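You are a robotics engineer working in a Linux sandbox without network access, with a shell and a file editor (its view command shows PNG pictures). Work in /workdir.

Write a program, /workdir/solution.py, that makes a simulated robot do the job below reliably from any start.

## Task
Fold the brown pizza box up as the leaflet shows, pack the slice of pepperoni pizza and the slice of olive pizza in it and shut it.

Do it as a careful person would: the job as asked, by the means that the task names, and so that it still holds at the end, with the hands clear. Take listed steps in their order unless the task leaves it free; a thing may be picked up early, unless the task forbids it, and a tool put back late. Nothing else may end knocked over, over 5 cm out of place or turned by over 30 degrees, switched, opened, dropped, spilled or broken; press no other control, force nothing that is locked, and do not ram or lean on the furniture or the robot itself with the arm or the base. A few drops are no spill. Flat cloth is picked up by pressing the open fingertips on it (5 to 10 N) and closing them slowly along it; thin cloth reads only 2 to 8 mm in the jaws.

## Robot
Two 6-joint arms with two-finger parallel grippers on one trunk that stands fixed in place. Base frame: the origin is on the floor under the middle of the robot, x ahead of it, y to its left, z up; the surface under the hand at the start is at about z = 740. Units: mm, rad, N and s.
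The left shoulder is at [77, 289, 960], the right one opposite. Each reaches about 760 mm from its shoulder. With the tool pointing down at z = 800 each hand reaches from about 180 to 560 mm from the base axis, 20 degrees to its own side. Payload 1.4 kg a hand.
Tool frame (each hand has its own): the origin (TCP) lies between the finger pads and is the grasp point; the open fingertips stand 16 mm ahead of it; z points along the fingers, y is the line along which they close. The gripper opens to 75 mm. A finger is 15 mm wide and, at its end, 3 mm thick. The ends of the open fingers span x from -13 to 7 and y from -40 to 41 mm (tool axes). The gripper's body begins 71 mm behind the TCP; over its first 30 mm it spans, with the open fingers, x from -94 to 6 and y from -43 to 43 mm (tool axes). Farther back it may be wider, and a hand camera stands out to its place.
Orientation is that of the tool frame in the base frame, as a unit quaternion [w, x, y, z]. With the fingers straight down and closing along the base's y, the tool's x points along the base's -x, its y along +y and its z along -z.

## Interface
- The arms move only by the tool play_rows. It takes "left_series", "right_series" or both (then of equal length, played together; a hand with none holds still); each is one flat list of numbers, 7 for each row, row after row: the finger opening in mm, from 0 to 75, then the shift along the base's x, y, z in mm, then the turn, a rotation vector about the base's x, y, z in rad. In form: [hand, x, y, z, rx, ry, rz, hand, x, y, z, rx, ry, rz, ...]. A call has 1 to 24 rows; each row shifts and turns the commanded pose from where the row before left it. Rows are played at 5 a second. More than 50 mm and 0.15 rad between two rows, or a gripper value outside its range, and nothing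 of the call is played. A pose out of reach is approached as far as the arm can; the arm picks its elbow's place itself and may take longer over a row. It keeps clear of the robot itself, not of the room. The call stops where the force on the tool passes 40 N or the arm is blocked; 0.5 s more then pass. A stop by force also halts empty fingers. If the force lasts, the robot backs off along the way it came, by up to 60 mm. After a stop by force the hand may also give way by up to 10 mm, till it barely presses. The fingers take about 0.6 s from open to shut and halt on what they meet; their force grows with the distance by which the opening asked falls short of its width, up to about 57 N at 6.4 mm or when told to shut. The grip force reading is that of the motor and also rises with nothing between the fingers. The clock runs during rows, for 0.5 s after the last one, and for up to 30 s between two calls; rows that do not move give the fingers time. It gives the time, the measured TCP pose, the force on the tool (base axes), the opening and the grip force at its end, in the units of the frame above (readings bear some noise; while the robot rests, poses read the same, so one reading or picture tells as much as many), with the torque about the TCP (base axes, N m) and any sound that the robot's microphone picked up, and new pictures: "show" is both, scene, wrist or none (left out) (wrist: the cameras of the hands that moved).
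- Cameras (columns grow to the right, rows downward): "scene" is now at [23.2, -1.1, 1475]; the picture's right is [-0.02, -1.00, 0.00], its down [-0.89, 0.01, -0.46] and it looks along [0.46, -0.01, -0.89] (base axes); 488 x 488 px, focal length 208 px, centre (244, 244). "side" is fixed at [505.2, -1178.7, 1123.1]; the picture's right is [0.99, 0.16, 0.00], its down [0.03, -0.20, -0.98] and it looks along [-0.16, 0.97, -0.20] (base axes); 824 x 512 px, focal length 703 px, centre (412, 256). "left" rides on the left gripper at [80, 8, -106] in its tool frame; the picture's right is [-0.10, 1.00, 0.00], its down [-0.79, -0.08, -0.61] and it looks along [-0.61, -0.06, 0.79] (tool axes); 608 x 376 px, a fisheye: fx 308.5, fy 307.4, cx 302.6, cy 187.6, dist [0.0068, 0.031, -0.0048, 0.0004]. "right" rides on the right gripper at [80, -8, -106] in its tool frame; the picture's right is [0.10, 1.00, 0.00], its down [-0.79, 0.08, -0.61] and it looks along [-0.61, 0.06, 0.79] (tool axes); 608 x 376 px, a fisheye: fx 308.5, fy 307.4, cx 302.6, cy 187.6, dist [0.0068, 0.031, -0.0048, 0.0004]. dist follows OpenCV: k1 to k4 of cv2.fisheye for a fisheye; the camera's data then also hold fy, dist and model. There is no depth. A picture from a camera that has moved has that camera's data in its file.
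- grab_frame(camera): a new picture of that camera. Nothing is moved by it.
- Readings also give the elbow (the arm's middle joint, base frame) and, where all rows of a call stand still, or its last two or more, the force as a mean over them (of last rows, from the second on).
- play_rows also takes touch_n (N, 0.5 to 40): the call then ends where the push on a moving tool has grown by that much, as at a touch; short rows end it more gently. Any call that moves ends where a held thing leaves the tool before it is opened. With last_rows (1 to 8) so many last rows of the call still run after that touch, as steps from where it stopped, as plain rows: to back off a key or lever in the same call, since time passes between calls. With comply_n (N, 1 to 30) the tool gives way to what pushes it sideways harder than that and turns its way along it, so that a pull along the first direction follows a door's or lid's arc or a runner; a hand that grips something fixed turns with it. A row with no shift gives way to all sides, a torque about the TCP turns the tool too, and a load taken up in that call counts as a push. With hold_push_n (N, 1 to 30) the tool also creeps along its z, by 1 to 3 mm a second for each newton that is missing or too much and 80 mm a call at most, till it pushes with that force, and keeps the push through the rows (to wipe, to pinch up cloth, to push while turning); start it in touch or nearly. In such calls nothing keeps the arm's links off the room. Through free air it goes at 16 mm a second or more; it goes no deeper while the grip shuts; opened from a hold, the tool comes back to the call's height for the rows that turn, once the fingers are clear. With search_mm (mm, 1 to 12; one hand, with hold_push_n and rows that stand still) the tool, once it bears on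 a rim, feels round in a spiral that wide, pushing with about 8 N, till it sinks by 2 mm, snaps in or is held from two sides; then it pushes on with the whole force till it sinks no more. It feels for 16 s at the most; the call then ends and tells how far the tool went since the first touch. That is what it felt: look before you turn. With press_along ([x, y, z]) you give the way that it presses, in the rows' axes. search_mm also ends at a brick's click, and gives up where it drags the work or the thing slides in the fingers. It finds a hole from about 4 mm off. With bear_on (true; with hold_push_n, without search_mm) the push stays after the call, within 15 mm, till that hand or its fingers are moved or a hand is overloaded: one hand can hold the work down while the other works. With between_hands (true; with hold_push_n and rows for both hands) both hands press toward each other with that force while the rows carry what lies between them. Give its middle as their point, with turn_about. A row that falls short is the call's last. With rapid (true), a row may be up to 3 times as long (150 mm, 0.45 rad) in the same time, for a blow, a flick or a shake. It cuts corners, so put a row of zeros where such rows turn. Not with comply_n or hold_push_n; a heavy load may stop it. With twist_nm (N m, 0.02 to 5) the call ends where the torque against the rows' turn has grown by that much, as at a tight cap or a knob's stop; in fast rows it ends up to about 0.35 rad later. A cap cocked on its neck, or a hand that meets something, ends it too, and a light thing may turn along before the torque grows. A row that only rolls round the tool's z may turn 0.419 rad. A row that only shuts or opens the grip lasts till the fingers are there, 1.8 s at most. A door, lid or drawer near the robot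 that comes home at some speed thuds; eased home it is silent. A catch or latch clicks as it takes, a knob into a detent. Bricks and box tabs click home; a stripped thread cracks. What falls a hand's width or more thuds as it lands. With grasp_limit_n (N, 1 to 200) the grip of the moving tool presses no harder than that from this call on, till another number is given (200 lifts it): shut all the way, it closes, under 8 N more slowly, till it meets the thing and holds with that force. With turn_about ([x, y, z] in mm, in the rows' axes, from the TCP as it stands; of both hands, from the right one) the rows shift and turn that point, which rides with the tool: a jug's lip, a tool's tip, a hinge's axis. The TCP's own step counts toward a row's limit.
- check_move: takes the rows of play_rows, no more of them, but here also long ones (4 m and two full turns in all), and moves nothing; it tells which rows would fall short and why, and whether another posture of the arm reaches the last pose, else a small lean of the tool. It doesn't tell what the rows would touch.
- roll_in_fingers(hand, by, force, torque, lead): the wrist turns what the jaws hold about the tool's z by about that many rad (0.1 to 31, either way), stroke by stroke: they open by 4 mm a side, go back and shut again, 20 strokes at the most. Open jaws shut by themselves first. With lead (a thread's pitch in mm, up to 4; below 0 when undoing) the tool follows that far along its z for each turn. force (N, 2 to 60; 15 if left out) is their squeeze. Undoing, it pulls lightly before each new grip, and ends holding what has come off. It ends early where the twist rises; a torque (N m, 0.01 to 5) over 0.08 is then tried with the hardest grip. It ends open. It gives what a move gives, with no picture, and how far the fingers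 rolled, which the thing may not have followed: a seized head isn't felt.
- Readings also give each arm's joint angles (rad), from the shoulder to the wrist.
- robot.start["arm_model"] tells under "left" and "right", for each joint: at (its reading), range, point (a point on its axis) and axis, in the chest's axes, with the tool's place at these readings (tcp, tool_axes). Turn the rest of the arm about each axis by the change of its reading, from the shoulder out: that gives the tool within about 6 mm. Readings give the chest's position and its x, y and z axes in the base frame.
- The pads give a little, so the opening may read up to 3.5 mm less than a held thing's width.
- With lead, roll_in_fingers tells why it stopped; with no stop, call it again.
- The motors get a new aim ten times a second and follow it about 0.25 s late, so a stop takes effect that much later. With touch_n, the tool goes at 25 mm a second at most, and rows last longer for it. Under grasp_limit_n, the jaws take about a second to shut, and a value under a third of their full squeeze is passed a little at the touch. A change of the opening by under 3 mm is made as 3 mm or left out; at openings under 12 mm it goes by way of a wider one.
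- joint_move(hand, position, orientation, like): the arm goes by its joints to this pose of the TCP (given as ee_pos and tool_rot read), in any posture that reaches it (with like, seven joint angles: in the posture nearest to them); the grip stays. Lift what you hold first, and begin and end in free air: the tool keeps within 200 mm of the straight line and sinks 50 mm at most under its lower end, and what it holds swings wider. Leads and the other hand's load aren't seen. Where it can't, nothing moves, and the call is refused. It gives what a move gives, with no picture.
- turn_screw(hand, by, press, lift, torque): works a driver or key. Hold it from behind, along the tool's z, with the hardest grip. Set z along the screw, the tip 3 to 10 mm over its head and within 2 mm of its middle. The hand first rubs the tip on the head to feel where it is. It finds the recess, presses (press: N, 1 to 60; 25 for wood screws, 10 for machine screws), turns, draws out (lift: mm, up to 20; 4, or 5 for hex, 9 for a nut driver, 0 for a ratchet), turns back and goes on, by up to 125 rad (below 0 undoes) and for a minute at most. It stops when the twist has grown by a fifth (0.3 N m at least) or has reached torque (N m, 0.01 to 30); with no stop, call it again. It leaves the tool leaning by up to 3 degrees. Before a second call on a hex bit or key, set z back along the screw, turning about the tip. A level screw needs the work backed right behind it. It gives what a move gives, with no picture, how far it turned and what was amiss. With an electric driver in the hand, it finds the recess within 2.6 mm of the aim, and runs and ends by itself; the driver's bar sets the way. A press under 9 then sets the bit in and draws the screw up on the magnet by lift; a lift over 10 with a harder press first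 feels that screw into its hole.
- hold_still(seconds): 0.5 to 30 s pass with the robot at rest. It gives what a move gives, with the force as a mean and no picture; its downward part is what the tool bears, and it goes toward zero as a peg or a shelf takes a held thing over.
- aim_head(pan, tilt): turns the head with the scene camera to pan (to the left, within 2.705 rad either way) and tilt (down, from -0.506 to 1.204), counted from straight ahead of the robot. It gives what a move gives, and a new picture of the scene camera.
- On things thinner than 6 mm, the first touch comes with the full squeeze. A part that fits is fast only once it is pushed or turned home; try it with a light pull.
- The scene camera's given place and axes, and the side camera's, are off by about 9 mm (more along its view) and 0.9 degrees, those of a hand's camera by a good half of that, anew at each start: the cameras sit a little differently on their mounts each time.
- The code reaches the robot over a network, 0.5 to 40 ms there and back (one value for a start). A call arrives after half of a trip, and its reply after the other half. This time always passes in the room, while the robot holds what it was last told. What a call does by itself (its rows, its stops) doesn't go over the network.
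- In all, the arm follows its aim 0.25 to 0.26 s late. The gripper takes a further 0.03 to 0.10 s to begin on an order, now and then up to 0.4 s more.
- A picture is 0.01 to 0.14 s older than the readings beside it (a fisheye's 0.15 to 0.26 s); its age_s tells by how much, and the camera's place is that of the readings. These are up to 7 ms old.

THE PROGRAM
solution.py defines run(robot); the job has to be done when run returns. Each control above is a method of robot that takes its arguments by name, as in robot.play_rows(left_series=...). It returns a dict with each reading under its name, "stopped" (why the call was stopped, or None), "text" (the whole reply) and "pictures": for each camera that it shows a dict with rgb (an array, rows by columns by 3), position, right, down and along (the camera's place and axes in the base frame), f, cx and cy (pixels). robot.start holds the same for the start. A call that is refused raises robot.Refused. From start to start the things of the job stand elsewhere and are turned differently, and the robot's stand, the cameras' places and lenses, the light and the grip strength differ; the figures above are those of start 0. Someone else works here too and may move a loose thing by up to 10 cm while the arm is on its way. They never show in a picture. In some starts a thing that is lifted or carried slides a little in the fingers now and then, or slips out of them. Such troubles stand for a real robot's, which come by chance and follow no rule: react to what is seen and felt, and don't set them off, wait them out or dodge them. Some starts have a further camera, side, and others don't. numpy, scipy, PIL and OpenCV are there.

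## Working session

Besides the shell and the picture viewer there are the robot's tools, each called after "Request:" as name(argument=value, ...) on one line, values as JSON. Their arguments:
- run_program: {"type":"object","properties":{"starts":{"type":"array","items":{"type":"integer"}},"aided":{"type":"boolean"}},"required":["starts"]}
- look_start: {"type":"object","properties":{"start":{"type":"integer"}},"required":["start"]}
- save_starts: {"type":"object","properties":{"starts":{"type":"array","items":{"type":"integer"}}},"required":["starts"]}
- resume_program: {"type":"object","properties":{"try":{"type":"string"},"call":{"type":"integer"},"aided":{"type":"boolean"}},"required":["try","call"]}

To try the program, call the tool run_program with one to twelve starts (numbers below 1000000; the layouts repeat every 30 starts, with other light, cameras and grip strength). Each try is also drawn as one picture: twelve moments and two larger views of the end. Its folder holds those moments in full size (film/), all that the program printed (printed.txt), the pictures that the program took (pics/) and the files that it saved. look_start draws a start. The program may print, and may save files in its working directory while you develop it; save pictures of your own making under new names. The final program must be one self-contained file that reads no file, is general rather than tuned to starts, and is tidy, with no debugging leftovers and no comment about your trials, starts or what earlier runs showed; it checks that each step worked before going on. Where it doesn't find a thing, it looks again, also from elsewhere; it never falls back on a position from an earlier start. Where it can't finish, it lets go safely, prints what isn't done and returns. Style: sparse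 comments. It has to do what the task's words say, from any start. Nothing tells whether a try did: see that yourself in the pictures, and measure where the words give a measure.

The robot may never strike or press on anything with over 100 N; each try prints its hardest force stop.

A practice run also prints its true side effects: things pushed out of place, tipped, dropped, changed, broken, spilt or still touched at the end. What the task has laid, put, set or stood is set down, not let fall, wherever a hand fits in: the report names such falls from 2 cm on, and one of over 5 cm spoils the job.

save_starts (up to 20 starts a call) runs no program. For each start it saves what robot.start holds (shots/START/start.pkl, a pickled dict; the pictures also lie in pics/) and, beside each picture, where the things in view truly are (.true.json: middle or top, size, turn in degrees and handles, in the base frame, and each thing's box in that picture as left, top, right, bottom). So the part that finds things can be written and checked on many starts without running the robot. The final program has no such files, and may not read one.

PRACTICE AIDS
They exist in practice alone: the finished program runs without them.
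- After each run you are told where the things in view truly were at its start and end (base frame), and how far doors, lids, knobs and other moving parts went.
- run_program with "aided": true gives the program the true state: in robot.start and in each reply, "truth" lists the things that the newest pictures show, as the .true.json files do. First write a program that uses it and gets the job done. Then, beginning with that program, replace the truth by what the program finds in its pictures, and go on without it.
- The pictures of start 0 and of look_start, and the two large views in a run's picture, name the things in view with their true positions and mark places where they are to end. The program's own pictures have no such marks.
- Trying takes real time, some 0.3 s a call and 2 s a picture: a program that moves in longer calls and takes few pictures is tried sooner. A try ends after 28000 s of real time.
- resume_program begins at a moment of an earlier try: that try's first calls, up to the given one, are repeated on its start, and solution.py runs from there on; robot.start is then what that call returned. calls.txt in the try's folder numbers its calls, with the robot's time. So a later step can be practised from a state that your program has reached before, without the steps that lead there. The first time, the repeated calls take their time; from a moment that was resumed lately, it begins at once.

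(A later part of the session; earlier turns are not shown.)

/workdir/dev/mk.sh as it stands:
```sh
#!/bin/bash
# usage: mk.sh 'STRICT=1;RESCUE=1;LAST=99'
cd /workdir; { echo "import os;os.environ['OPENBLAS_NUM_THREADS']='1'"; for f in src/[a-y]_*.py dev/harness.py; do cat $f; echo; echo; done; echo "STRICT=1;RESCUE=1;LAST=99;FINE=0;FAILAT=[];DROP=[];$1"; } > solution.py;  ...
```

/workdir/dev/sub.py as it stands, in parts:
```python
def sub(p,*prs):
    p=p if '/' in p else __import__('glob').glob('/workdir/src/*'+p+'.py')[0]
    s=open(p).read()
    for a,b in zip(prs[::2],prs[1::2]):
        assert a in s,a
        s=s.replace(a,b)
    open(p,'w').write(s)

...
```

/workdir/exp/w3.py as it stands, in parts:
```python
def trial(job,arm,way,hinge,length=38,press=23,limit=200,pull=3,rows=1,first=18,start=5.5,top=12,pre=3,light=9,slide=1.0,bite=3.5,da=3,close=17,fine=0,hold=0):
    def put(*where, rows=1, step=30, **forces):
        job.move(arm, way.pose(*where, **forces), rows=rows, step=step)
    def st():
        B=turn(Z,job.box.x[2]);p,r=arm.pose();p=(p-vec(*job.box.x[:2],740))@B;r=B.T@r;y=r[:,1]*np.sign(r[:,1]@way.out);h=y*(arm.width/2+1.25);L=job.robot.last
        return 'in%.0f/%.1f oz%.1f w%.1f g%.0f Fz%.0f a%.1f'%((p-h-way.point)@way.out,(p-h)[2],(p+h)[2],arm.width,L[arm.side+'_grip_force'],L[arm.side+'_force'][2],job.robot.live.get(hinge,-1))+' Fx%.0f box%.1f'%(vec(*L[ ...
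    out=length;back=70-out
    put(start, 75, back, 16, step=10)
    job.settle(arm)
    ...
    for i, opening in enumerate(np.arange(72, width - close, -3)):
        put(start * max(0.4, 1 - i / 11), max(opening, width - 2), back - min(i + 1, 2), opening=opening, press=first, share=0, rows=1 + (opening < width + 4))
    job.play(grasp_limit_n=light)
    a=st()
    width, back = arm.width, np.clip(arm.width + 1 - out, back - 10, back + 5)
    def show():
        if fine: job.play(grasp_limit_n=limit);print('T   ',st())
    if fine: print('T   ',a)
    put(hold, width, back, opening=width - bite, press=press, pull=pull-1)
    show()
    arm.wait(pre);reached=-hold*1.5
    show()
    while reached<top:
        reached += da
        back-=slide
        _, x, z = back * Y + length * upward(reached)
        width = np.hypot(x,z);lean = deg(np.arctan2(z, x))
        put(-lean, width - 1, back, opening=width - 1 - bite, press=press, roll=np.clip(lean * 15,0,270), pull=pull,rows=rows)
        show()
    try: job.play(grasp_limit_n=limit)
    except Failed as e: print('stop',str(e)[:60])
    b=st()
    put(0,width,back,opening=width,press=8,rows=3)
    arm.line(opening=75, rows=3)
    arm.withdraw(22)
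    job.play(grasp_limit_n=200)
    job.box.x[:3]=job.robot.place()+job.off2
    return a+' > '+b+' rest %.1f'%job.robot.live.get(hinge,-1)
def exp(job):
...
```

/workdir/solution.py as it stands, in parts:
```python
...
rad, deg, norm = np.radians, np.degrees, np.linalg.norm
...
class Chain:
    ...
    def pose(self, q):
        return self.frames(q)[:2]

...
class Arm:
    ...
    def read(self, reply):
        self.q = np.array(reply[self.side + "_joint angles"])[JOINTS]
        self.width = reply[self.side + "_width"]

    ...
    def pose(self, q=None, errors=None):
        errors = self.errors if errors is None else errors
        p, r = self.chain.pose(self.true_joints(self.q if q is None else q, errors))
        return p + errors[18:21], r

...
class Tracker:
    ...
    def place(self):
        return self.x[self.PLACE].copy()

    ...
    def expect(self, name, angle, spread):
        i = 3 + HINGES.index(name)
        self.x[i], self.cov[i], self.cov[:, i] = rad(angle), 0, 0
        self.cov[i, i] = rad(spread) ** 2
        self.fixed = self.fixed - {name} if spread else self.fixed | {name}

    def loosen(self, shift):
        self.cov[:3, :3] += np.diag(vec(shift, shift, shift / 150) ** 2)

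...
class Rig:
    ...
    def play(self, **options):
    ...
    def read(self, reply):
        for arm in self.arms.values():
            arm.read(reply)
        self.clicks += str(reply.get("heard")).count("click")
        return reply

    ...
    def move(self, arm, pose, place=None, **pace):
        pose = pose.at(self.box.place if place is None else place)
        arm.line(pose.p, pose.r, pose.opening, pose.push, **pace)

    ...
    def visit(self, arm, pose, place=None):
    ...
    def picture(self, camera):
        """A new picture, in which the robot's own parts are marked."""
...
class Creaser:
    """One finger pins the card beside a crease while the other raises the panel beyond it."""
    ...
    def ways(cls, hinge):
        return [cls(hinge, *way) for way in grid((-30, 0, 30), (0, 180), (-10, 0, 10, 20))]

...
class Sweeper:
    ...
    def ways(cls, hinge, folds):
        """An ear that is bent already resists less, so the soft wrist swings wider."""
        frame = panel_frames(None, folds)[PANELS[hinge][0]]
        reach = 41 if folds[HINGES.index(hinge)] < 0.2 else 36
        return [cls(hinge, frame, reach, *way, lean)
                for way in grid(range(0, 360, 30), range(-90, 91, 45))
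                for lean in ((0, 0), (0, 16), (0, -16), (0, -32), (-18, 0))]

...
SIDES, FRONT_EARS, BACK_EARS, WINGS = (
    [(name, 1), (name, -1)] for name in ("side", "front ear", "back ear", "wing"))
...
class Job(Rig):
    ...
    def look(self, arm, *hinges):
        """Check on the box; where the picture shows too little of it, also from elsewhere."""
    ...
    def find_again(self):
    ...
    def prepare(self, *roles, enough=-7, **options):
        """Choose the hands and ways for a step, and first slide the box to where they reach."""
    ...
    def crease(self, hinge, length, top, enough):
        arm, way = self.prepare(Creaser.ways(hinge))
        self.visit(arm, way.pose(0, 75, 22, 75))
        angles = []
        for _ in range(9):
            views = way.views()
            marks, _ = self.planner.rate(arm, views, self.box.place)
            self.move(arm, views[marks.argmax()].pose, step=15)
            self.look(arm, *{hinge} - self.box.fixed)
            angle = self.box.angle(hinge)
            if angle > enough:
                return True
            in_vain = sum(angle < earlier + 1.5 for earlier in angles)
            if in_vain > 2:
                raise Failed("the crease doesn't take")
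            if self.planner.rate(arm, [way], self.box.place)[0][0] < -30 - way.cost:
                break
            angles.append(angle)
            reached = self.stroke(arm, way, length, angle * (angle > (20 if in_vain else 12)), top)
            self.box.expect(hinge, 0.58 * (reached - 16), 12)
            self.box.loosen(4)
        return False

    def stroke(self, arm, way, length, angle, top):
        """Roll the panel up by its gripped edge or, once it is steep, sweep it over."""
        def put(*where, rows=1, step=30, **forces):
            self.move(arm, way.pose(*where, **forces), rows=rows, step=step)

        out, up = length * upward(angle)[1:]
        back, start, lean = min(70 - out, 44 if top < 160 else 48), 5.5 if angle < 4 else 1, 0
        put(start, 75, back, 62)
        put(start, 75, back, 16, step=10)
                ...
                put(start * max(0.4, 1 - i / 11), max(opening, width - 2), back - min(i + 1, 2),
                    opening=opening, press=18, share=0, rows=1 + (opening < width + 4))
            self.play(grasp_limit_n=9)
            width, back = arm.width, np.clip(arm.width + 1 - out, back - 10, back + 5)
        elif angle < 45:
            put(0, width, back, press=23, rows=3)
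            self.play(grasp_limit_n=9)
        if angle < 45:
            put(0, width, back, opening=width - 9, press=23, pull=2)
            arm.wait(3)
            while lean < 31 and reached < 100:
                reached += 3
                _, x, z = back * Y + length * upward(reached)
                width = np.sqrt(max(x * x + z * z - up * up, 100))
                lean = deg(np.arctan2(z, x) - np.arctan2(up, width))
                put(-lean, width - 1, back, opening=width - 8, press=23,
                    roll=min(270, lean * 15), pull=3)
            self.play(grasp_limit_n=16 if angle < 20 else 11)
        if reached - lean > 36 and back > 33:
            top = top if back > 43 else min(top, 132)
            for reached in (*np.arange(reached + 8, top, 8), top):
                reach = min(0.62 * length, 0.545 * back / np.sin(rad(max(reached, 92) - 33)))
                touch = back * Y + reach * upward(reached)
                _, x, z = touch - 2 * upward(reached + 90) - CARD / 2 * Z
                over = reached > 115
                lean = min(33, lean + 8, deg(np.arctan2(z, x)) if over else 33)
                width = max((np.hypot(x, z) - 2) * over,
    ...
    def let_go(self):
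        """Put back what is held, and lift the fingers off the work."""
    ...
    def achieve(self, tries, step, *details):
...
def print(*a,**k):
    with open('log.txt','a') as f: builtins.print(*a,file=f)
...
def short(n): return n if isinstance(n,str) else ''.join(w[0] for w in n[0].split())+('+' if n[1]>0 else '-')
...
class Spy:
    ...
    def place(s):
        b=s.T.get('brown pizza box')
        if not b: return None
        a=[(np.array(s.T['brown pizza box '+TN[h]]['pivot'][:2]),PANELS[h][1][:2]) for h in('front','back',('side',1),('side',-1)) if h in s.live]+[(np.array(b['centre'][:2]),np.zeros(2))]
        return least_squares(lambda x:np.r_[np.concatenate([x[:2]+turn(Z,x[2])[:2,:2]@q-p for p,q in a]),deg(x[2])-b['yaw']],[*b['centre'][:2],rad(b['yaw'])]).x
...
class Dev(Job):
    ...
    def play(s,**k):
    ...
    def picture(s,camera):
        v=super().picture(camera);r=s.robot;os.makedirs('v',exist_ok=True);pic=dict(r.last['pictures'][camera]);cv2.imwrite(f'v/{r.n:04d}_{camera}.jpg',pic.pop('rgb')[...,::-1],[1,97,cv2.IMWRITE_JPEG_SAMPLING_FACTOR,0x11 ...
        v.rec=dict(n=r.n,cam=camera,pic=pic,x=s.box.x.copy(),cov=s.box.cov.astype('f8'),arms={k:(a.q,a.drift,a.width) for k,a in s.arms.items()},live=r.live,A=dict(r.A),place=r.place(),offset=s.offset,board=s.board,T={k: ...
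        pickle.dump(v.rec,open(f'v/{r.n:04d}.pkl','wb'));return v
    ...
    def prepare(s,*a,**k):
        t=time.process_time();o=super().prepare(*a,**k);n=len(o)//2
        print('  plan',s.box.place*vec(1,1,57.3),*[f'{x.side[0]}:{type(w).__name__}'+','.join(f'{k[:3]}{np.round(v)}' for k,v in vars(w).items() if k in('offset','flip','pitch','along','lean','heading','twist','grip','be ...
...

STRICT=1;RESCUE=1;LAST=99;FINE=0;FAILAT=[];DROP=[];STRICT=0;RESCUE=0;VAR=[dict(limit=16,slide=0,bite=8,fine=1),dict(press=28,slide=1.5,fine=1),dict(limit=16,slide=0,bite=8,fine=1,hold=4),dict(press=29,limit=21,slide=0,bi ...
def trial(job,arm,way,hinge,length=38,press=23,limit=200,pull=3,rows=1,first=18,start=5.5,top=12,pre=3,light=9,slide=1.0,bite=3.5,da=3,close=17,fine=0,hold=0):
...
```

```bash
cd /workdir && sed -n 100,215p src/e_moves.py; cat src/f_plan.py
```

```text
            edge = max(self.EDGES @ tool.T, key=ahead.dot)
            over = np.arcsin(edge @ ahead) + rad(np.interp(angle, [45, 120], [3, -8]))
            tool = turn(unit(cross(ahead, edge)), max(0, over)) @ tool
        behind = CARD / 2 + np.abs(ear[:, 2] @ tool) @ vec(6, 2.5, 0)
        reach = np.interp(angle, [15, 55], [46, self.reach])
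        root = p + r @ vec(99.5 * self.hinge[1], point[1], 0)
        tip = root + reach * ear @ out - behind * ear[:, 2]
        return Pose(tip, tool, force=force * ear[:, 2])

    def hover(self, angle):
        return self.pose(angle).off(vec(16 * self.hinge[1], 0, 70))

    def keys(self):
        return [self.hover(-12), *self.path]


class Presser:
    """The shut fingertips press on one spot."""

    LEANS = [(0, 0)] + [size * turn(Z, rad(angle))[:2, 0] for size in (18, 36)
                        for angle in range(0, 360, 45)]

    def __init__(self, spot, heading, lean, cost):
        self.spot, self.r, self.cost = spot, attitude(heading, lean), cost + norm(lean) / 12

    @classmethod
    def ways(cls, spots, best):
        return [cls(vec(*spot, 2), heading, lean, norm(spot - best[:2]) / 60)
                for spot in spots for heading in range(0, 360, 60) for lean in cls.LEANS]

    def clears_walls(self):
        fingers = (FINGER[:, None] * grid([1], (1, -1), (0.7, 1))).reshape(-1, 3)
        hull = self.spot + fingers @ self.r.T
        return np.abs(hull[hull[:, 2] < 56, :2]).max() < 76

    def pose(self, height=0, force=0):
        return Pose(self.spot + height * Z, self.r, force=-force * Z)

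    def keys(self):
        return [self.pose(0, 20)]


class Pincher:
    """Grips a side wall, or the doubled front wall, from above."""

    def __init__(self, wall, along, flip, lean):
        self.wall, self.along, self.flip, self.lean = wall, along, flip, lean
        self.cost = abs(lean) / 10

    @classmethod
    def ways(cls, walls):
        return [cls(wall, *way) for wall in walls
                for way in grid((-35, 0, 35), (0, 180), (-30, -15, 0, 15, 30))]

    def pose(self, height, opening=0.0, force=(0, 0, 0), wall=None, aside=0):
        wall = wall or self.wall
        _, point, out, _ = PANELS[wall]
        axis = np.abs(cross(out, Z))
        p = point + axis * self.along + out * (aside - 3.4 * (wall == "front")) + height * Z
        return Pose(p, attitude(90 * axis[1] + self.flip, axis * self.lean), opening, force)

    def keys(self):
        return [self.pose(72, 45), self.pose(14)]


class SideHolder(Pincher):
    """Holds first one side wall, then the other, upright while the front wall is rolled."""

    @classmethod
    def ways(cls):
        ways = [cls(("side", -1), *way)
                for way in grid((22, 30, 38, 45, 55), (0, 180), (5, 15, 25, 33, 40))]
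        for way in ways:
            way.cost = abs(way.lean - 15) / 10 + abs(way.along - 40) / 20
        return [way for way in ways if way.along + way.lean < (72 if way.flip else 40)]

    def keys(self):
        press, far = (0, -3, -20), ("side", 1)
        return [self.pose(28), *[self.pose(4, 0, press)] * 3, self.pose(72, 45),
                self.pose(72, 45, wall=far), *[self.pose(4, 0, press, far)] * 3]


class Hoister(Pincher):
    """Lifts the lid by a wing, so near to its crease that only the back wall's crease gives."""

    @classmethod
    def ways(cls, wings):
        ways = []
        choices = product(wings, (-40, -20), (0, 20), (58, 66, 74), (25, 40))
        for wing, along, lean, top, last in choices:
            ways.append(cls(wing, along, 180, lean))
            ways[-1].top, ways[-1].last, ways[-1].cost = top, last, along / 12 - top / 4
        return ways

    def raised(self, angle, force=0):
        spin, crease = turn(X, rad(angle)), PANELS["back"][1]
        r = attitude(270, (0, np.interp(angle, [0, self.top], [self.lean, self.last]) - angle))
        return Pose(crease + spin @ (self.pose(22).p - crease) + 8 * r[:, 2],
                    r, force=force * spin[:, 2])

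    def keys(self):
        return [self.pose(72, 45), *(self.raised(share * self.top, 3) for share in (0, 0.5, 1, 1))]


class Crosswise:
    """A hand whose jaws open along the box, so that its pads lie along the cross creases."""

    OFFSETS, PITCHES, USUAL = (-40, -20, 0, 20), (0, 10, 20, 30), (0, 0)

    def __init__(self, offset, flip, pitch):
        self.offset, self.flip, self.pitch = offset, flip, -pitch if flip else pitch
        self.cost = abs(offset - self.USUAL[0]) / 15 + abs(pitch - self.USUAL[1]) / 5 + flip / 60

    @classmethod
    def ways(cls):
        return [cls(*way) for way in grid(cls.OFFSETS, (0, 180), cls.PITCHES)]
def worth(margin):
    """How good it is to have so many millimetres to spare."""
    return np.where(margin > -5, -np.maximum(20 - margin, 0) ** 2 / 16, -np.inf)


def stacked(ways):
    """The key poses of several ways as arrays: ways by keys."""
    keys = [way.keys() for way in ways]
    return [np.array([[getattr(pose, name) for pose in row] for row in keys], float)
            for name in ("p", "r", "opening", "push")]


def spun(places):
    return Rotation.from_rotvec(places[:, 2:] * Z).as_matrix()


class Planner:
    """Chooses which hand does what, in which way, and where the box has to lie for it."""

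    def __init__(self, rig):
        self.rig, self.caution = rig, 0

    def margins(self, arm, keys, places, cards=()):
        """The room that each way leaves at each place, and its planned and told joint angles."""
        p, r, opening, push = keys
        spin = spun(places)[:, None, None]
        origin = np.c_[places[:, :2], np.full(len(places), TABLE + CARD / 2)][:, None, None]
        p = origin + (spin @ p[..., None])[..., 0]
        q, room = arm.solve(p, spin @ r)
        edge, outward = self.rig.edge
        on_table = np.where(push[..., 2] < -3, (edge - p) @ outward - opening / 2, 1e3)
        margin, told = np.minimum(room * 150, on_table).min(-1), q.copy()
        at, way = np.nonzero(margin > -5)
        if len(at):
            chain, radii, spin, tips = arm.chain, Chain.RADII, spin[at, 0], 0 if cards else 4
            push = push[way].reshape(len(at), -1, 2, 3) @ spin.swapaxes(-1, -2)
            push = push.reshape(len(at), -1, 6)
            aims = told[at, way] = q[at, way] + chain.torques(q[at, way], push) / STIFFNESS
            true, aimed = arm.balls(q[at, way], opening[way]), chain.balls(aims, opening[way])
            margin[at, way] = np.minimum(margin[at, way], np.min([
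                (np.minimum(aims - chain.low, chain.high - aims).min(-1) - 0.04) * 150,
                gap(aimed[..., :-6, :], radii[:-6], TRUNK) - 10 - self.caution / 2,
                (gap(true[..., tips:, :], radii[tips:], self.rig.things) - 3) * 1.5,
                gap(true[..., 4:, :], radii[4:], [TOP]) * 3,
                gap((true[..., 4:, :] - origin[at]) @ spin, radii[4:], cards) * 3], (0, 2)))
        return margin, q, told

    def footing(self, places):
        """How far the box keeps from other things and from the table's edge at each place."""
        frames = list(panel_frames(None, self.rig.box.folds).values())
        points = np.array([frames[i][0] + frames[i][1] @ spot
                           for i, spot in zip(SAMPLES[0][::3], SAMPLES[1][::3])])
        edge, outward = self.rig.edge
        room = [gap(placed(places, points), 0, self.rig.things) - 11,
                (edge - placed(places, np.zeros((1, 3)))[..., 0, :]) @ outward - 90]
        if (points[:, 2] > 20).any():
            room.append(placed(places, points[points[:, 2] > 20])[..., 0].min(-1) - 180)
        return np.min(room, 0)

    def pair(self, arms, keys, costs, found):
        """The best two ways that keep clear of each other: their worth and numbers."""
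        picks, true, told = [], [], []
        for arm, key, cost, (margin, q, aims) in zip(arms, keys, costs, found):
            order = np.argsort(cost - worth(margin))[:(margin > -5).sum()]
            pick = np.r_[order[:12], order[12::len(order) // 24 + 1]]
            picks.append(pick)
            true.append(arm.balls(q[pick], key[2][pick]))
            told.append(arm.chain.balls(aims[pick], key[2][pick]))
        apart = np.minimum(gap_between(told[0][:, None], told[1]) - 12 - self.caution,
                           gap_between(true[0][:, None], true[1]) - 4).min(-1)
        margin = np.minimum(apart, np.minimum.outer(found[0][0][picks[0]], found[1][0][picks[1]]))
        value = worth(margin) - np.add.outer(costs[0][picks[0]], costs[1][picks[1]])
        i, j = np.unravel_index(value.argmax(), value.shape)
        return value[i, j], (picks[0][i], picks[1][j])

    def choose(self, roles, walls=None, enough=-7, teams=None, moving=None):
        """The worth, arms and ways of a step, and the carry (or None) that has to come first."""
        rig, here = self.rig, self.rig.box.place
        teams = teams or [(rig.left, rig.right)[:len(roles)], (rig.right, rig.left)[:len(roles)]]
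        keys = [stacked(ways) for ways in roles]
        costs = [np.array([way.cost for way in ways]) for ways in roles]
        costs = [cost - cost.min() + rig.random.random(len(cost)) * self.caution / 3
                 for cost in costs]
        frames = panel_frames(None, rig.box.folds)
        resting = [name for name in frames if moving not in carried_by(name)]
        cards = card_blocks({name: frames[name] for name in resting})
        best, hopeful = (-np.inf, None, None, None), []

        def consider(places, tolls):
            nonlocal best
            for arms in teams:
                found, bound = [], -tolls
                for arm, key, cost in zip(arms, keys, costs):
                    if bound.max() > best[0]:
                        found.append(self.margins(arm, key, places, cards))
                        bound = np.minimum(bound, (worth(found[-1][0]) - cost).max(1) - tolls)
                for i in np.argsort(-bound)[:10]:
                    if bound[i] <= best[0]:
                        break
                    hopeful.append(places[i])
                    if len(roles) == 1:
                        value, picks = bound[i], [(worth(found[0][0][i]) - costs[0]).argmax()]
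                    else:
                        value, picks = self.pair(arms, keys, costs,
                                                 [[v[i] for v in f] for f in found])
                        value -= tolls[i]
                    if value > best[0]:
                        carry = self.carry(places[i], walls) if tolls[i] else None
                        if carry or not tolls[i]:
                            best = value, arms, [ways[k] for ways, k in zip(roles, picks)], carry

        def search(places, spread):
            spread = vec(*spread, 0.09 * bool(walls))
            places = places + rig.random.uniform(-1, 1, places.shape) * spread
            places = places[self.footing(places) > 0]
            tolls = 5 + norm((places - here) * vec(1, 1, 150), axis=1) / 40
            for part in np.array_split(np.argsort(tolls), len(places) // 60 + 1):
                if len(part) and enough / 2 - tolls[part[0]] > best[0]:
                    consider(places[part], tolls[part])

        consider(here[None], np.zeros(1))
        if best[0] < enough and walls is not None:
            middle = here[2] * (abs(here[2]) > 1)
            turns = rad(np.arange(-60, 61, 10)) + middle if walls else [here[2]]
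            search(grid(np.arange(280, 560, 20), np.arange(-200, 420, 25), turns), (10, 12))
            if best[0] < 2 * enough - 8 and hopeful:
                search(np.resize(hopeful, (400, 3)), (15, 20))
        return best

    def rate(self, arm, ways, place):
        """The worth of each way at one place, and its joint angles."""
        margin, q, _ = self.margins(arm, stacked(ways), place[None])
        return worth(margin[0]) - [way.cost for way in ways], q[0]

    def carry(self, goal, walls):
        """An arm, a grip on a wall and a row of places that slide the box to a goal."""
        here, share = self.rig.box.place, np.linspace(0, 1, 9)[:, None]
        bows = np.r_[np.zeros((1, 3)), self.rig.random.normal(0, 1, (30, 3)) * vec(40, 40, 0.15)]
        bows = bows[np.argsort(norm(bows * vec(1, 1, 150), axis=1))]
        paths = here + (goal - here) * share + bows[:, None] * np.sin(np.pi * share)
        room = self.footing(paths)
        ways = Pincher.ways(walls) if walls else Dragger.ways()
        keys, cost = stacked(ways), np.array([way.cost for way in ways])
        for path in paths[(room >= min(room[0, 0], 0) - 2).all(1)][:2]:
            marks = np.array([worth(self.margins(arm, keys, path[::2])[0].min(0)) - cost
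                              for arm in self.rig.arms.values()])
            side, way = np.unravel_index(marks.argmax(), marks.shape)
            if marks.max() > -25:
                return list(self.rig.arms.values())[side], ways[way], path
        return None
```

```bash
cd /workdir && sed -n 130,212p src/d_rig.py; grep -n "PANELS\|HINGES" src/a_geo.py; sed -n '/^def panel(/,/^def placed/p' src/a_geo.py | head -70; grep -n "fixed" src/c_track.py
```

```text
                orientation=np.roll(Rotation.from_matrix(r).as_quat(), 1).tolist()))

    def read(self, reply):
        for arm in self.arms.values():
            arm.read(reply)
        self.clicks += str(reply.get("heard")).count("click")
        return reply

    def settle(self, arm, within=1.5):
        self.play()
        for _ in range(3):
            if norm(arm.lag()) < within:
                break
            arm.trim()
            arm.wait(1)
            self.play()

    def insist(self, *arms):
        """Push a little harder where the card holds the fingers back."""
        self.play()
        for _ in range(2):
            if max(norm(arm.lag()) for arm in arms) < 3:
                break
            for arm in arms:
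                force = np.clip(arm.push[:3] + arm.lag() * vec(0.17, 0.17, 0.35), -7, 7)
                arm.line(push=np.r_[force, arm.push[3:]])
                arm.wait(1)
            self.play()

    def clench(self, arm, force=200):
        """Shut the fingers till they meet something or each other."""
        for _ in range(8):
            before = arm.width
            arm.grip(0, 4)
            self.play(grasp_limit_n=force)
            if arm.width < 3.5 or abs(arm.width - before) < 1:
                break

    def move(self, arm, pose, place=None, **pace):
        pose = pose.at(self.box.place if place is None else place)
        arm.line(pose.p, pose.r, pose.opening, pose.push, **pace)

    def travel(self, arm, goal, **options):
        self.route(arm, goal)
        self.play(**options)
        if arm.aside.any():
            arm.aside = np.zeros(3)
            arm.wait(1)
            self.play()

    def visit(self, arm, pose, place=None):
        pose = pose.at(self.box.place if place is None else place)
        goal, room = arm.solve(pose.p, pose.r)
        if room < -0.25:
            raise Failed(f"a pose is out of the {arm.side} arm's reach")
        arm.push, arm.opening = np.zeros(6), pose.opening
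        self.play()
        self.travel(arm, goal, grasp_limit_n=SOFT if arm.load else 200)

    def park(self, arm):
        if np.abs(arm.q_plan - PARKED).max() > 0.02:
            arm.push = np.zeros(6)
            self.travel(arm, PARKED)

    def picture(self, camera):
        """A new picture, in which the robot's own parts are marked."""
        view = self.box.aim(View(self.robot.grab_frame(camera=camera)["pictures"][camera], camera))
        around = unit(grid(*[(-1, 0, 1)] * 3))
        if camera == "scene":
            centre, _, half = TRUNK[0]
            view.paint(view.free, centre + np.sign(around) * (half + vec(8, 8, -20)) - 20 * Z, 0)
        for arm in self.arms.values():
            p, r = arm.pose()
            for side in (1, -1):
                view.paint(view.free, p + (FINGER + arm.width / 2 * Y) * vec(1, side, 1) @ r.T, 0)
            view.paint(view.free, p + grid((8, -45, -96), (-68, 0, 68), (-68, -90)) @ r.T, 0)
            if arm.side != camera:
                balls = arm.balls(arm.q)[:, None] + around * (Chain.RADII[:, None, None] + 4)
                upper = arm.chain.frames(arm.q)[2][1:3, None] + 48 * around
                hand = balls[8:13], balls[12:15], balls[[12, 15, 16, 17]]
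                for part in (*hand, balls[17:23], upper):
                    view.paint(view.free, part.reshape(-1, 3), 0)
        return view
274:PANELS = cut_panels()
275:HINGES = list(PANELS)[1:]
282:    for name, angle in zip(HINGES, angles):
283:        parent, point, out, _ = PANELS[name]
191:        self.arms, self.fixed = arms, set(HINGES)
222:        self.fixed = self.fixed - {name} if spread else self.fixed | {name}
323:        missed = [hinge for i, hinge in enumerate(HINGES, 1) if hinge not in (*self.fixed, "back")
331:            self.cov[i, i] += rad(0.3 + (self.x[i] > 0.1)) ** 2 * (hinge not in self.fixed)
363:                    (likeness(view, self.frames(), False), state, self.fixed, self.x, self.cov))
364:        _, state, self.fixed, *fit = max(fits, key=lambda fit: fit[0],
365:                                         default=(0, None, self.fixed, *start))
```

```bash
cd /workdir && grep plan runs/106_start215/log.txt; python3 - <<'E'
s=open('exp/w3.py').read()
s=s.replace("fine=0,hold=0):","fine=0,hold=0,ramp=1,pull0=None,const=0):")
s=s.replace("put(hold, width, back, opening=width - bite, press=press, pull=pull-1)","pull0=pull-1 if pull0 is None else pull0;o0=width-bite\n    put(hold, width, back, opening=width - bite, press=press, pull=pull0,rows=ramp)")
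s=s.replace("opening=width - 1 - bite, press=press, roll=np.clip(lean * 15,0,270), pull=pull,rows=rows)","opening=o0 if const else width - 1 - bite, press=press, roll=np.clip(lean * 15,0,270), pull=np.interp(reached,[0,9],[pull0,pull]),rows=rows)")
s=s.replace("slide=1.0,bite=3.5","slide=0,bite=8").replace("return a+' > '+b+","return a[a.index(' w'):a.index(' g')]+' > '+b+")
open('exp/w3.py','w').write(s)
E
dev/mk.sh 'STRICT=0;RESCUE=0;VAR=[dict(limit=20,press=28,pull=7,ramp=6,rows=2),dict(limit=16,press=28,pull=7,pull0=2,rows=2),dict(limit=20,press=28,pull=5,ramp=5),dict(limit=21,press=29,pull=3,bite=5,const=1,pre=5),dict(limit=21,press=29,pull=6,pull0=2,bite=6,const=1,pre=5,rows=2),dict(limit=13,press=28,pull=3,rows=2)]*4' && cat exp/w3.py >> solution.py && python3 -c "import solution"
```

```text
  plan [398.  153.3  -5.8] l:Creaserpit0.0,hea-90.0,cos0.0 0s
```

Request:
resume_program(try="095_start215", call=402, aided=true)

```text
start 215: the program ran to its end; ended at 1276 s after 163 calls; force stops 0; side effects: none; picture: runs/107_start215/film.png
truly, at the start (base frame, mm): brown pizza box middle [442.0, 63.0, 741.0], turned -17.0 degrees; slice of pepperoni pizza middle [369.0, -365.0, 761.0], turned -105.0 degrees; brown pizza box inside top [443.0, 64.0, 743.0], turned -17.0 degrees; slice of olive pizza middle [377.0, -258.0, 761.0], turned 77.0 degrees; brown pizza box left lid wing middle [413.0, 312.0, 741.0], turned to 0.0 degrees (shut 90.0, open 0.0); wooden serving board middle [373.0, -312.0, 746.0], turned -5.0 degrees; brown pizza box left back ear middle [371.0, 205.0, 741.0], turned to 0.0 degrees (shut 90.0, open 0.0); brown pizza box inner wall middle [393.0, -100.0, 741.0], turned to 0.0 degrees (shut 90.0, open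 0.0); brown pizza box lid flap middle [540.0, 380.0, 741.0], turned to 0.0 degrees (shut 90.0, open 0.0); brown pizza box lid middle [509.0, 279.0, 741.0], turned to 0.0 degrees (shut 90.0, open 0.0); brown pizza box wall top middle [400.0, -74.0, 741.0], turned to -0.0 degrees (shut 90.0, open 0.0); brown pizza box front wall middle [409.0, -48.0, 741.0], turned to -0.0 degrees (shut 90.0, open 0.0); brown pizza box left front ear middle [302.0, -17.0, 741.0], turned to -0.0 degrees (shut 90.0, open 0.0); brown pizza box back wall middle [476.0, 173.0, 741.0], turned to -0.0 degrees (shut 90.0, open 0.0); brown pizza box right front ear middle [514.0, -82.0, 741.0], turned to -0.0 degrees (shut 90.0, open 0.0); brown pizza box left side middle [337.0, 95.0, 741.0], turned to 0.0 degrees (shut 90.0, open 0.0)
truly, at the end (base frame, mm): brown pizza box middle [380.0, 160.0, 742.0], turned -3.0 degrees; slice of pepperoni pizza middle [369.0, -365.0, 761.0], turned -105.0 degrees; brown pizza box inside top [380.0, 161.0, 743.0], turned -3.0 degrees; slice of olive pizza middle [377.0, -258.0, 761.0], turned 77.0 degrees; brown pizza box right lid wing middle [491.0, 384.0, 744.0], turned to 8.6 degrees (shut 90.0, open 0.0); brown pizza box lid middle [390.0, 386.0, 741.0], turned to 0.0 degrees (shut 90.0, open 0.0); brown pizza box lid flap middle [395.0, 492.0, 742.0], turned to 0.1 degrees (shut 90.0, open 0.0); brown pizza box right back ear middle [444.0, 245.0, 766.0], turned to 89.8 degrees (shut 90.0, open 0.0); brown pizza box back wall middle [385.0, 275.0, 742.0], turned to -0.0 degrees (shut 90.0, open 0.0); brown pizza box left lid wing middle [290.0, 393.0, 742.0], turned to 0.1 degrees (shut 90.0, open 0.0); brown pizza box left back ear middle [324.0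, 251.0, 766.0], turned to 89.9 degrees (shut 90.0, open 0.0); brown pizza box right side middle [467.0, 156.0, 766.0], turned to 89.8 degrees (shut 90.0, open 0.0); brown pizza box left side middle [293.0, 164.0, 766.0], turned to 89.2 degrees (shut 90.0, open 0.0); wooden serving board middle [373.0, -312.0, 746.0], turned -5.0 degrees; brown pizza box inner wall middle [376.0, 75.0, 766.0], turned to 88.5 degrees (shut 90.0, open 0.0); brown pizza box wall top middle [376.0, 71.0, 789.0], turned to 90.6 degrees (shut 90.0, open 0.0)
truly, parts that move: brown pizza box left lid wing turns from 90 (shut) to 0 (open) degrees: 0 at the start, 0 to 0.1 on the way, 0.1 at the end; brown pizza box left back ear turns from 90 (shut) to 0 (open) degrees: 0 at the start, 0 to 90 on the way, 89.9 at the end; brown pizza box inner wall turns from 90 (shut) to 0 (open) degrees: 0 at the start, 0 to 88.5 on the way, 88.5 at the end; brown pizza box lid flap turns from 90 (shut) to 0 (open) degrees: 0 at the start, 0 to 0.1 on the way, 0.1 at the end; brown pizza box lid turns from 90 (shut) to 0 (open) degrees: 0 at the start, 0 to 0.1 on the way, 0 at the end; brown pizza box wall top turns from 90 (shut) to 0 (open) degrees: -0 at the start, -0 to 90.7 on the way, 90.6 at the end; brown pizza box front wall turns from 90 (shut) to 0 (open) degrees: -0 at the start, -0 to 89.4 on the way, 89.4 at the end; brown pizza box left front ear turns from 90 (shut) to 0 (open) degrees: -0 at the start, -0 to 89.6 on the way, 89.6 at the end
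```

```bash
cd /workdir && grep -E "^T |^stop|^END|^!" $(ls -d runs/* | tail -1)/log.txt | cut -c1-160 | sort -s -t: -k1,1
```

```text
T limit=13 press=28 pull=3 rows=2 :  w55.2 > in-26/-1.5 oz5.4 w54.5 g14 Fz24 a17.1 Fx3 box-0.6 rest 3.7
T limit=13 press=28 pull=3 rows=2 :  w58.2 > in-27/-0.9 oz6.2 w57.5 g9 Fz25 a17.7 Fx3 box0.8 rest 5.7
T limit=13 press=28 pull=3 rows=2 :  w56.8 > in-26/-1.7 oz5.5 w55.7 g16 Fz23 a22.7 Fx1 box1.7 rest 7.7
T limit=13 press=28 pull=3 rows=2 :  w59.6 > in-26/-1.2 oz5.6 w55.3 g12 Fz23 a24.8 Fx2 box2.4 rest 8.6
T limit=16 press=28 pull=7 pull0=2 rows=2 :  w57.8 > in-26/-0.9 oz5.8 w55.3 g13 Fz22 a17.7 Fx7 box0.8 rest 2.7
T limit=16 press=28 pull=7 pull0=2 rows=2 :  w58.3 > in-29/-1.2 oz5.3 w57.6 g16 Fz24 a17.3 Fx7 box0.9 rest 5.5
T limit=16 press=28 pull=7 pull0=2 rows=2 :  w57.4 > in-27/-1.7 oz5.0 w54.8 g12 Fz24 a17.9 Fx6 box0.8 rest 5.1
T limit=16 press=28 pull=7 pull0=2 rows=2 :  w59.6 > in-28/-1.0 oz5.7 w56.2 g16 Fz24 a23.6 Fx6 box0.9 rest 8.3
T limit=20 press=28 pull=5 ramp=5 :  w60.0 > in-27/-1.4 oz5.8 w57.5 g17 Fz24 a17.8 Fx4 box2.5 rest 4.1
T limit=20 press=28 pull=5 ramp=5 :  w59.3 > in-27/-1.0 oz6.4 w56.0 g17 Fz24 a18.5 Fx3 box1.0 rest 5.7
T limit=20 press=28 pull=5 ramp=5 :  w57.4 > in-23/-1.0 oz5.3 w51.1 g7 Fz24 a21.2 Fx5 box1.7 rest 5.2
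T limit=20 press=28 pull=5 ramp=5 :  w56.6 > in-23/-1.1 oz5.4 w50.4 g6 Fz24 a23.9 Fx4 box-0.8 rest 7.9
T limit=20 press=28 pull=7 ramp=6 rows=2 :  w59.5 > in-30/-1.6 oz5.2 w58.0 g16 Fz23 a16.0 Fx6 box0.9 rest 1.7
T limit=20 press=28 pull=7 ramp=6 rows=2 :  w59.0 > in-27/-1.5 oz5.4 w55.7 g17 Fz23 a18.3 Fx5 box-0.0 rest 5.1
T limit=20 press=28 pull=7 ramp=6 rows=2 :  w57.5 > in-24/-1.5 oz5.0 w52.6 g14 Fz24 a17.1 Fx7 box0.1 rest 5.2
T limit=20 press=28 pull=7 ramp=6 rows=2 :  w57.1 > in-25/-1.3 oz4.7 w50.9 g7 Fz23 a22.6 Fx5 box-1.6 rest 7.1
T limit=21 press=29 pull=3 bite=5 const=1 pre=5 :  w57.3 > in-25/-1.6 oz5.3 w54.0 g14 Fz25 a17.2 Fx4 box-0.1 rest 3.5
T limit=21 press=29 pull=3 bite=5 const=1 pre=5 :  w56.8 > in-25/-1.8 oz5.2 w54.5 g14 Fz25 a17.8 Fx2 box0.0 rest 5.1
T limit=21 press=29 pull=3 bite=5 const=1 pre=5 :  w56.3 > in-24/-0.7 oz6.1 w53.8 g12 Fz25 a21.7 Fx3 box0.9 rest 6.0
T limit=21 press=29 pull=3 bite=5 const=1 pre=5 :  w57.4 > in-26/-1.2 oz5.0 w54.3 g12 Fz26 a22.2 Fx2 box-0.8 rest 8.2
T limit=21 press=29 pull=6 pull0=2 bite=6 const=1 pre=5 rows=2 :  w57.1 > in-26/-1.8 oz4.5 w53.7 g14 Fz25 a17.3 Fx5 box0.0 rest 3.6
T limit=21 press=29 pull=6 pull0=2 bite=6 const=1 pre=5 rows=2 :  w57.6 > in-28/-1.4 oz5.6 w56.6 g17 Fz24 a18.0 Fx5 box0.9 rest 5.8
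T limit=21 press=29 pull=6 pull0=2 bite=6 const=1 pre=5 rows=2 :  w55.5 > in-24/-1.1 oz5.2 w51.3 g6 Fz25 a21.6 Fx5 box0.0 rest 6.2
T limit=21 press=29 pull=6 pull0=2 bite=6 const=1 pre=5 rows=2 :  w57.8 > in-26/-1.2 oz5.6 w53.4 g11 Fz25 a24.1 Fx4 box1.7 rest 8.3
```

```bash
cd /workdir && cat dev/sub.py && python3 - <<'E'
import sys; sys.path.insert(0,'dev')
from sub import *
sub('job',"""            reached = self.stroke(arm, way, length, angle * (angle > (20 if in_vain else 12)), top)
""","""            firm = in_vain and angle < 5
            angle *= angle > (20 if in_vain else 12)
            reached = self.stroke(arm, way, length, angle, top, firm)
""","def stroke(self, arm, way, length, angle, top):","def stroke(self, arm, way, length, angle, top, firm):",
"""            put(0, width, back, opening=width - 9, press=23, pull=2)
""","""            put(0, width, back, opening=width - 9, press=23 + 5 * firm, pull=2 + 4 * firm,
                rows=1 + 5 * firm)
""","""                put(-lean, width - 1, back, opening=width - 8, press=23,
                    roll=min(270, lean * 15), pull=3)
            self.play(grasp_limit_n=16 if angle < 20 else 11)
""","""                extra = np.interp(lean, [12, 22], [firm, 0])
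                put(-lean, width - 1, back, opening=width - 8, press=23 + 5 * extra,
                    roll=min(270, lean * 15), pull=3 + 4 * extra, rows=1 + extra)
            self.play(grasp_limit_n=16 + 4 * firm if angle < 20 else 11)
""")
E
cat > exp/w4.py <<'E'
def exp(job):
    job.achieve(4,job.survey);out=[]
    for hinge,length,top in ((WINGS[0],38,180),(WINGS[1],38,180),(SIDES[0],48.2,142),(SIDES[1],48.2,142)):
        o=short(hinge)+':'
        try:
            arm,way=job.prepare(Creaser.ways(hinge),enough=-14);o+=f'{arm.side[0]}{way.pitch:.0f}'
            job.visit(arm,way.pose(0,75,22,75))
            for firm in FIRM:
                job.look(arm);p0=job.robot.place();Fz=[0];real=job.read
                def spy(r): Fz.append(r.get(arm.side+'_force',[0]*3)[2]);return real(r)
                job.read=spy
                try: job.stroke(arm,way,length,0,top,firm)
                finally: del job.read
                job.move(arm,way.pose(0,75,22,75));job.play();job.box.loosen(4);job.picture('scene');a=job.robot.A.get(hinge,0);job.box.expect(hinge,a,3)
                o+=f' {a:.0f}(F{max(Fz):.0f} d{norm((job.robot.place()-p0)[:2]):.0f})'
                if a>3.5: break
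        except Failed as e:
            o+=' X'+str(e)[:30];job.let_go();job.find_again()
        out.append(o)
    print('T',' | '.join(out))
E
dev/mk.sh 'STRICT=0;RESCUE=0;FIRM=(1,1,0,0)' && cat exp/w4.py >> solution.py && python3 -c "import solution"
```

```text
def sub(p,*prs):
    p=p if '/' in p else __import__('glob').glob('/workdir/src/*'+p+'.py')[0]
    s=open(p).read()
    for a,b in zip(prs[::2],prs[1::2]):
        assert a in s,a
        s=s.replace(a,b)
    open(p,'w').write(s)

def between(p,a,b,new):
    p=__import__('glob').glob('/workdir/src/*'+p+'.py')[0];s=open(p).read();i=s.index(a);j=s.index(b,i);open(p,'w').write(s[:i]+new+s[j:])
```

Request:
run_program(starts=[215,224], aided=true)

```text
start 215: the program ran to its end; ended at 342 s after 169 calls; force stops 0; side effects: none; picture: runs/108_start215/film.png
truly, at the start (base frame, mm): brown pizza box middle [442.0, 63.0, 741.0], turned -17.0 degrees; slice of pepperoni pizza middle [369.0, -365.0, 761.0], turned -105.0 degrees; brown pizza box inside top [443.0, 64.0, 743.0], turned -17.0 degrees; slice of olive pizza middle [377.0, -258.0, 761.0], turned 77.0 degrees; brown pizza box left lid wing middle [413.0, 312.0, 741.0], turned to 0.0 degrees (shut 90.0, open 0.0); wooden serving board middle [373.0, -312.0, 746.0], turned -5.0 degrees; brown pizza box left back ear middle [371.0, 205.0, 741.0], turned to 0.0 degrees (shut 90.0, open 0.0); brown pizza box inner wall middle [393.0, -100.0, 741.0], turned to 0.0 degrees (shut 90.0, open 0.0); brown pizza box lid flap middle [540.0, 380.0, 741.0], turned to 0.0 degrees (shut 90.0, open 0.0); brown pizza box lid middle [509.0, 279.0, 741.0], turned to 0.0 degrees (shut 90.0, open 0.0); brown pizza box wall top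 middle [400.0, -74.0, 741.0], turned to -0.0 degrees (shut 90.0, open 0.0); brown pizza box front wall middle [409.0, -48.0, 741.0], turned to -0.0 degrees (shut 90.0, open 0.0); brown pizza box left front ear middle [302.0, -17.0, 741.0], turned to -0.0 degrees (shut 90.0, open 0.0); brown pizza box back wall middle [476.0, 173.0, 741.0], turned to -0.0 degrees (shut 90.0, open 0.0); brown pizza box right front ear middle [514.0, -82.0, 741.0], turned to -0.0 degrees (shut 90.0, open 0.0); brown pizza box left side middle [337.0, 95.0, 741.0], turned to 0.0 degrees (shut 90.0, open 0.0)
truly, at the end (base frame, mm): brown pizza box middle [377.0, 122.0, 742.0], turned -21.0 degrees; slice of pepperoni pizza middle [369.0, -365.0, 761.0], turned -105.0 degrees; brown pizza box inside top [377.0, 123.0, 743.0], turned -21.0 degrees; slice of olive pizza middle [377.0, -258.0, 761.0], turned 77.0 degrees; brown pizza box left side middle [274.0, 161.0, 748.0], turned to 14.6 degrees (shut 90.0, open 0.0); brown pizza box left back ear middle [316.0, 268.0, 748.0], turned to 0.0 degrees (shut 90.0, open 0.0); brown pizza box back wall middle [418.0, 230.0, 742.0], turned to 0.0 degrees (shut 90.0, open 0.0); brown pizza box left front ear middle [232.0, 51.0, 748.0], turned to 0.0 degrees (shut 90.0, open 0.0); brown pizza box front wall middle [335.0, 13.0, 742.0], turned to 0.0 degrees (shut 90.0, open 0.0); brown pizza box left lid wing middle [366.0, 372.0, 748.0], turned to 19.4 degrees (shut 90.0, open 0.0); brown pizza box wall top middle [325.0, -12.0, 742.0], turned to -0.0 degrees (shut 90.0, open 0.0); brown pizza box right side middle [480.0, 82.0, 745.0], turned to 9.0 degrees (shut 90.0, open 0.0); brown pizza box lid middle [458.0, 333.0, 742.0], turned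 to -0.0 degrees (shut 90.0, open 0.0); brown pizza box inner wall middle [316.0, -37.0, 742.0], turned to -0.0 degrees (shut 90.0, open 0.0); brown pizza box right back ear middle [521.0, 190.0, 745.0], turned to 0.0 degrees (shut 90.0, open 0.0); brown pizza box right front ear middle [438.0, -28.0, 745.0], turned to 0.0 degrees (shut 90.0, open 0.0)
truly, parts that move: brown pizza box left lid wing turns from 90 (shut) to 0 (open) degrees: 0 at the start, 0 to 46.9 on the way, 19.4 at the end; brown pizza box left back ear turns from 90 (shut) to 0 (open) degrees: 0 at the start, 0 to 0 on the way, 0 at the end; brown pizza box inner wall turns from 90 (shut) to 0 (open) degrees: 0 at the start, 0 to 0 on the way, -0 at the end; brown pizza box lid flap turns from 90 (shut) to 0 (open) degrees: 0 at the start, 0 to 0.1 on the way, 0.1 at the end; brown pizza box lid turns from 90 (shut) to 0 (open) degrees: 0 at the start, 0 to 0.1 on the way, -0 at the end; brown pizza box wall top turns from 90 (shut) to 0 (open) degrees: -0 at the start, -0 to -0 on the way, -0 at the end; brown pizza box front wall turns from 90 (shut) to 0 (open) degrees: -0 at the start, -0 to 0.1 on the way, 0 at the end; brown pizza box left front ear turns from 90 (shut) to 0 (open) degrees: -0 at the start, -0 to -0 on the way, 0 at the end

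start 224: the program ran to its end; ended at 232 s after 106 calls; force stops 0; side effects: none; picture: runs/108_start224/film.png
truly, at the start (base frame, mm): brown pizza box middle [345.0, 243.0, 741.0], turned -6.0 degrees; slice of pepperoni pizza middle [351.0, -73.0, 761.0], turned 98.0 degrees; brown pizza box inside top [345.0, 245.0, 743.0], turned -6.0 degrees; slice of olive pizza middle [384.0, -175.0, 761.0], turned -80.0 degrees; brown pizza box left side middle [235.0, 254.0, 741.0], turned to 0.0 degrees (shut 90.0, open 0.0); brown pizza box front wall middle [334.0, 128.0, 741.0], turned to -0.0 degrees (shut 90.0, open 0.0); brown pizza box inner wall middle [328.0, 74.0, 741.0], turned to 0.0 degrees (shut 90.0, open 0.0); wooden serving board middle [367.0, -124.0, 746.0], turned -162.0 degrees; brown pizza box back wall middle [357.0, 358.0, 741.0], turned to -0.0 degrees (shut 90.0, open 0.0); brown pizza box wall top middle [331.0, 101.0, 741.0], turned to -0.0 degrees (shut 90.0, open 0.0); brown pizza box right side middle [455.0, 232.0, 741.0], turned to 0.0 degrees (shut 90.0, open 0.0); brown pizza box left front ear middle [223.0, 137.0, 741.0], turned to -0.0 degrees (shut 90.0, open 0.0); brown pizza box left back ear middle [247.0, 369.0, 741.0], turned to 0.0 degrees (shut 90.0, open 0.0); brown pizza box right front ear middle [443.0, 115.0, 741.0], turned to -0.0 degrees (shut 90.0, open 0.0); brown pizza box right back ear middle [467.0, 347.0, 741.0], turned to 0.0 degrees (shut 90.0, open 0.0); brown pizza box lid middle [368.0, 468.0, 741.0], turned to 0.0 degrees (shut 90.0, open 0.0)
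truly, at the end (base frame, mm): brown pizza box middle [397.0, 238.0, 742.0], turned -1.0 degrees; slice of pepperoni pizza middle [351.0, -73.0, 761.0], turned 98.0 degrees; brown pizza box inside top [397.0, 240.0, 743.0], turned -1.0 degrees; slice of olive pizza middle [384.0, -175.0, 761.0], turned -80.0 degrees; brown pizza box left side middle [287.0, 239.0, 744.0], turned to 6.6 degrees (shut 90.0, open 0.0); brown pizza box left back ear middle [288.0, 354.0, 744.0], turned to 0.0 degrees (shut 90.0, open 0.0); brown pizza box left front ear middle [285.0, 122.0, 744.0], turned to 0.0 degrees (shut 90.0, open 0.0); brown pizza box front wall middle [396.0, 122.0, 742.0], turned to 0.1 degrees (shut 90.0, open 0.0); brown pizza box back wall middle [399.0, 354.0, 742.0], turned to -0.0 degrees (shut 90.0, open 0.0); brown pizza box wall top middle [396.0, 95.0, 742.0], turned to -0.0 degrees (shut 90.0, open 0.0); brown pizza box inner wall middle [395.0, 68.0, 742.0], turned to -0.0 degrees (shut 90.0, open 0.0); brown pizza box right side middle [507.0, 237.0, 747.0], turned to 12.7 degrees (shut 90.0, open 0.0); brown pizza box left lid wing middle [300.0, 468.0, 746.0], turned to 12.7 degrees (shut 90.0, open 0.0); brown pizza box right back ear middle [508.0, 352.0, 747.0], turned to 0.0 degrees (shut 90.0, open 0.0); brown pizza box right front ear middle [506.0, 119.0, 747.0], turned to 0.0 degrees (shut 90.0, open 0.0); brown pizza box lid middle [400.0, 464.0, 741.0], turned to 0.0 degrees (shut 90.0, open 0.0)
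truly, parts that move: brown pizza box left side turns from 90 (shut) to 0 (open) degrees: 0 at the start, 0 to 6.6 on the way, 6.6 at the end; brown pizza box front wall turns from 90 (shut) to 0 (open) degrees: -0 at the start, -0 to 0.1 on the way, 0.1 at the end; brown pizza box inner wall turns from 90 (shut) to 0 (open) degrees: 0 at the start, 0 to 0 on the way, -0 at the end; brown pizza box back wall turns from 90 (shut) to 0 (open) degrees: -0 at the start, -0.1 to -0 on the way, -0 at the end; brown pizza box wall top turns from 90 (shut) to 0 (open) degrees: -0 at the start, -0 to -0 on the way, -0 at the end; brown pizza box right side turns from 90 (shut) to 0 (open) degrees: 0 at the start, 0 to 37.3 on the way, 12.7 at the end; brown pizza box left front ear turns from 90 (shut) to 0 (open) degrees: -0 at the start, -0 to -0 on the way, 0 at the end; brown pizza box left back ear turns from 90 (shut) to 0 (open) degrees: 0 at the start, 0 to 0 on the way, 0 at the end
```

```bash
cd /workdir && grep -E "^T |^END|^!" runs/108*/log.txt | cut -c6-220
```

```text
108_start215/log.txt:T w+:l-10 2(F23 d1) 7(F24 d0) | w-:l-10 19(F30 d0) | s+:l-10 0(F21 d2) 2(F20 d3) 0(F18 d3) 9(F19 d0) | s-:l0 15(F27 d1)
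108_start224/log.txt:T w+:l0 12(F22 d2) | w-:l0 13(F29 d1) | s+:l0 13(F19 d1) | s-:l0 7(F25 d2)
```

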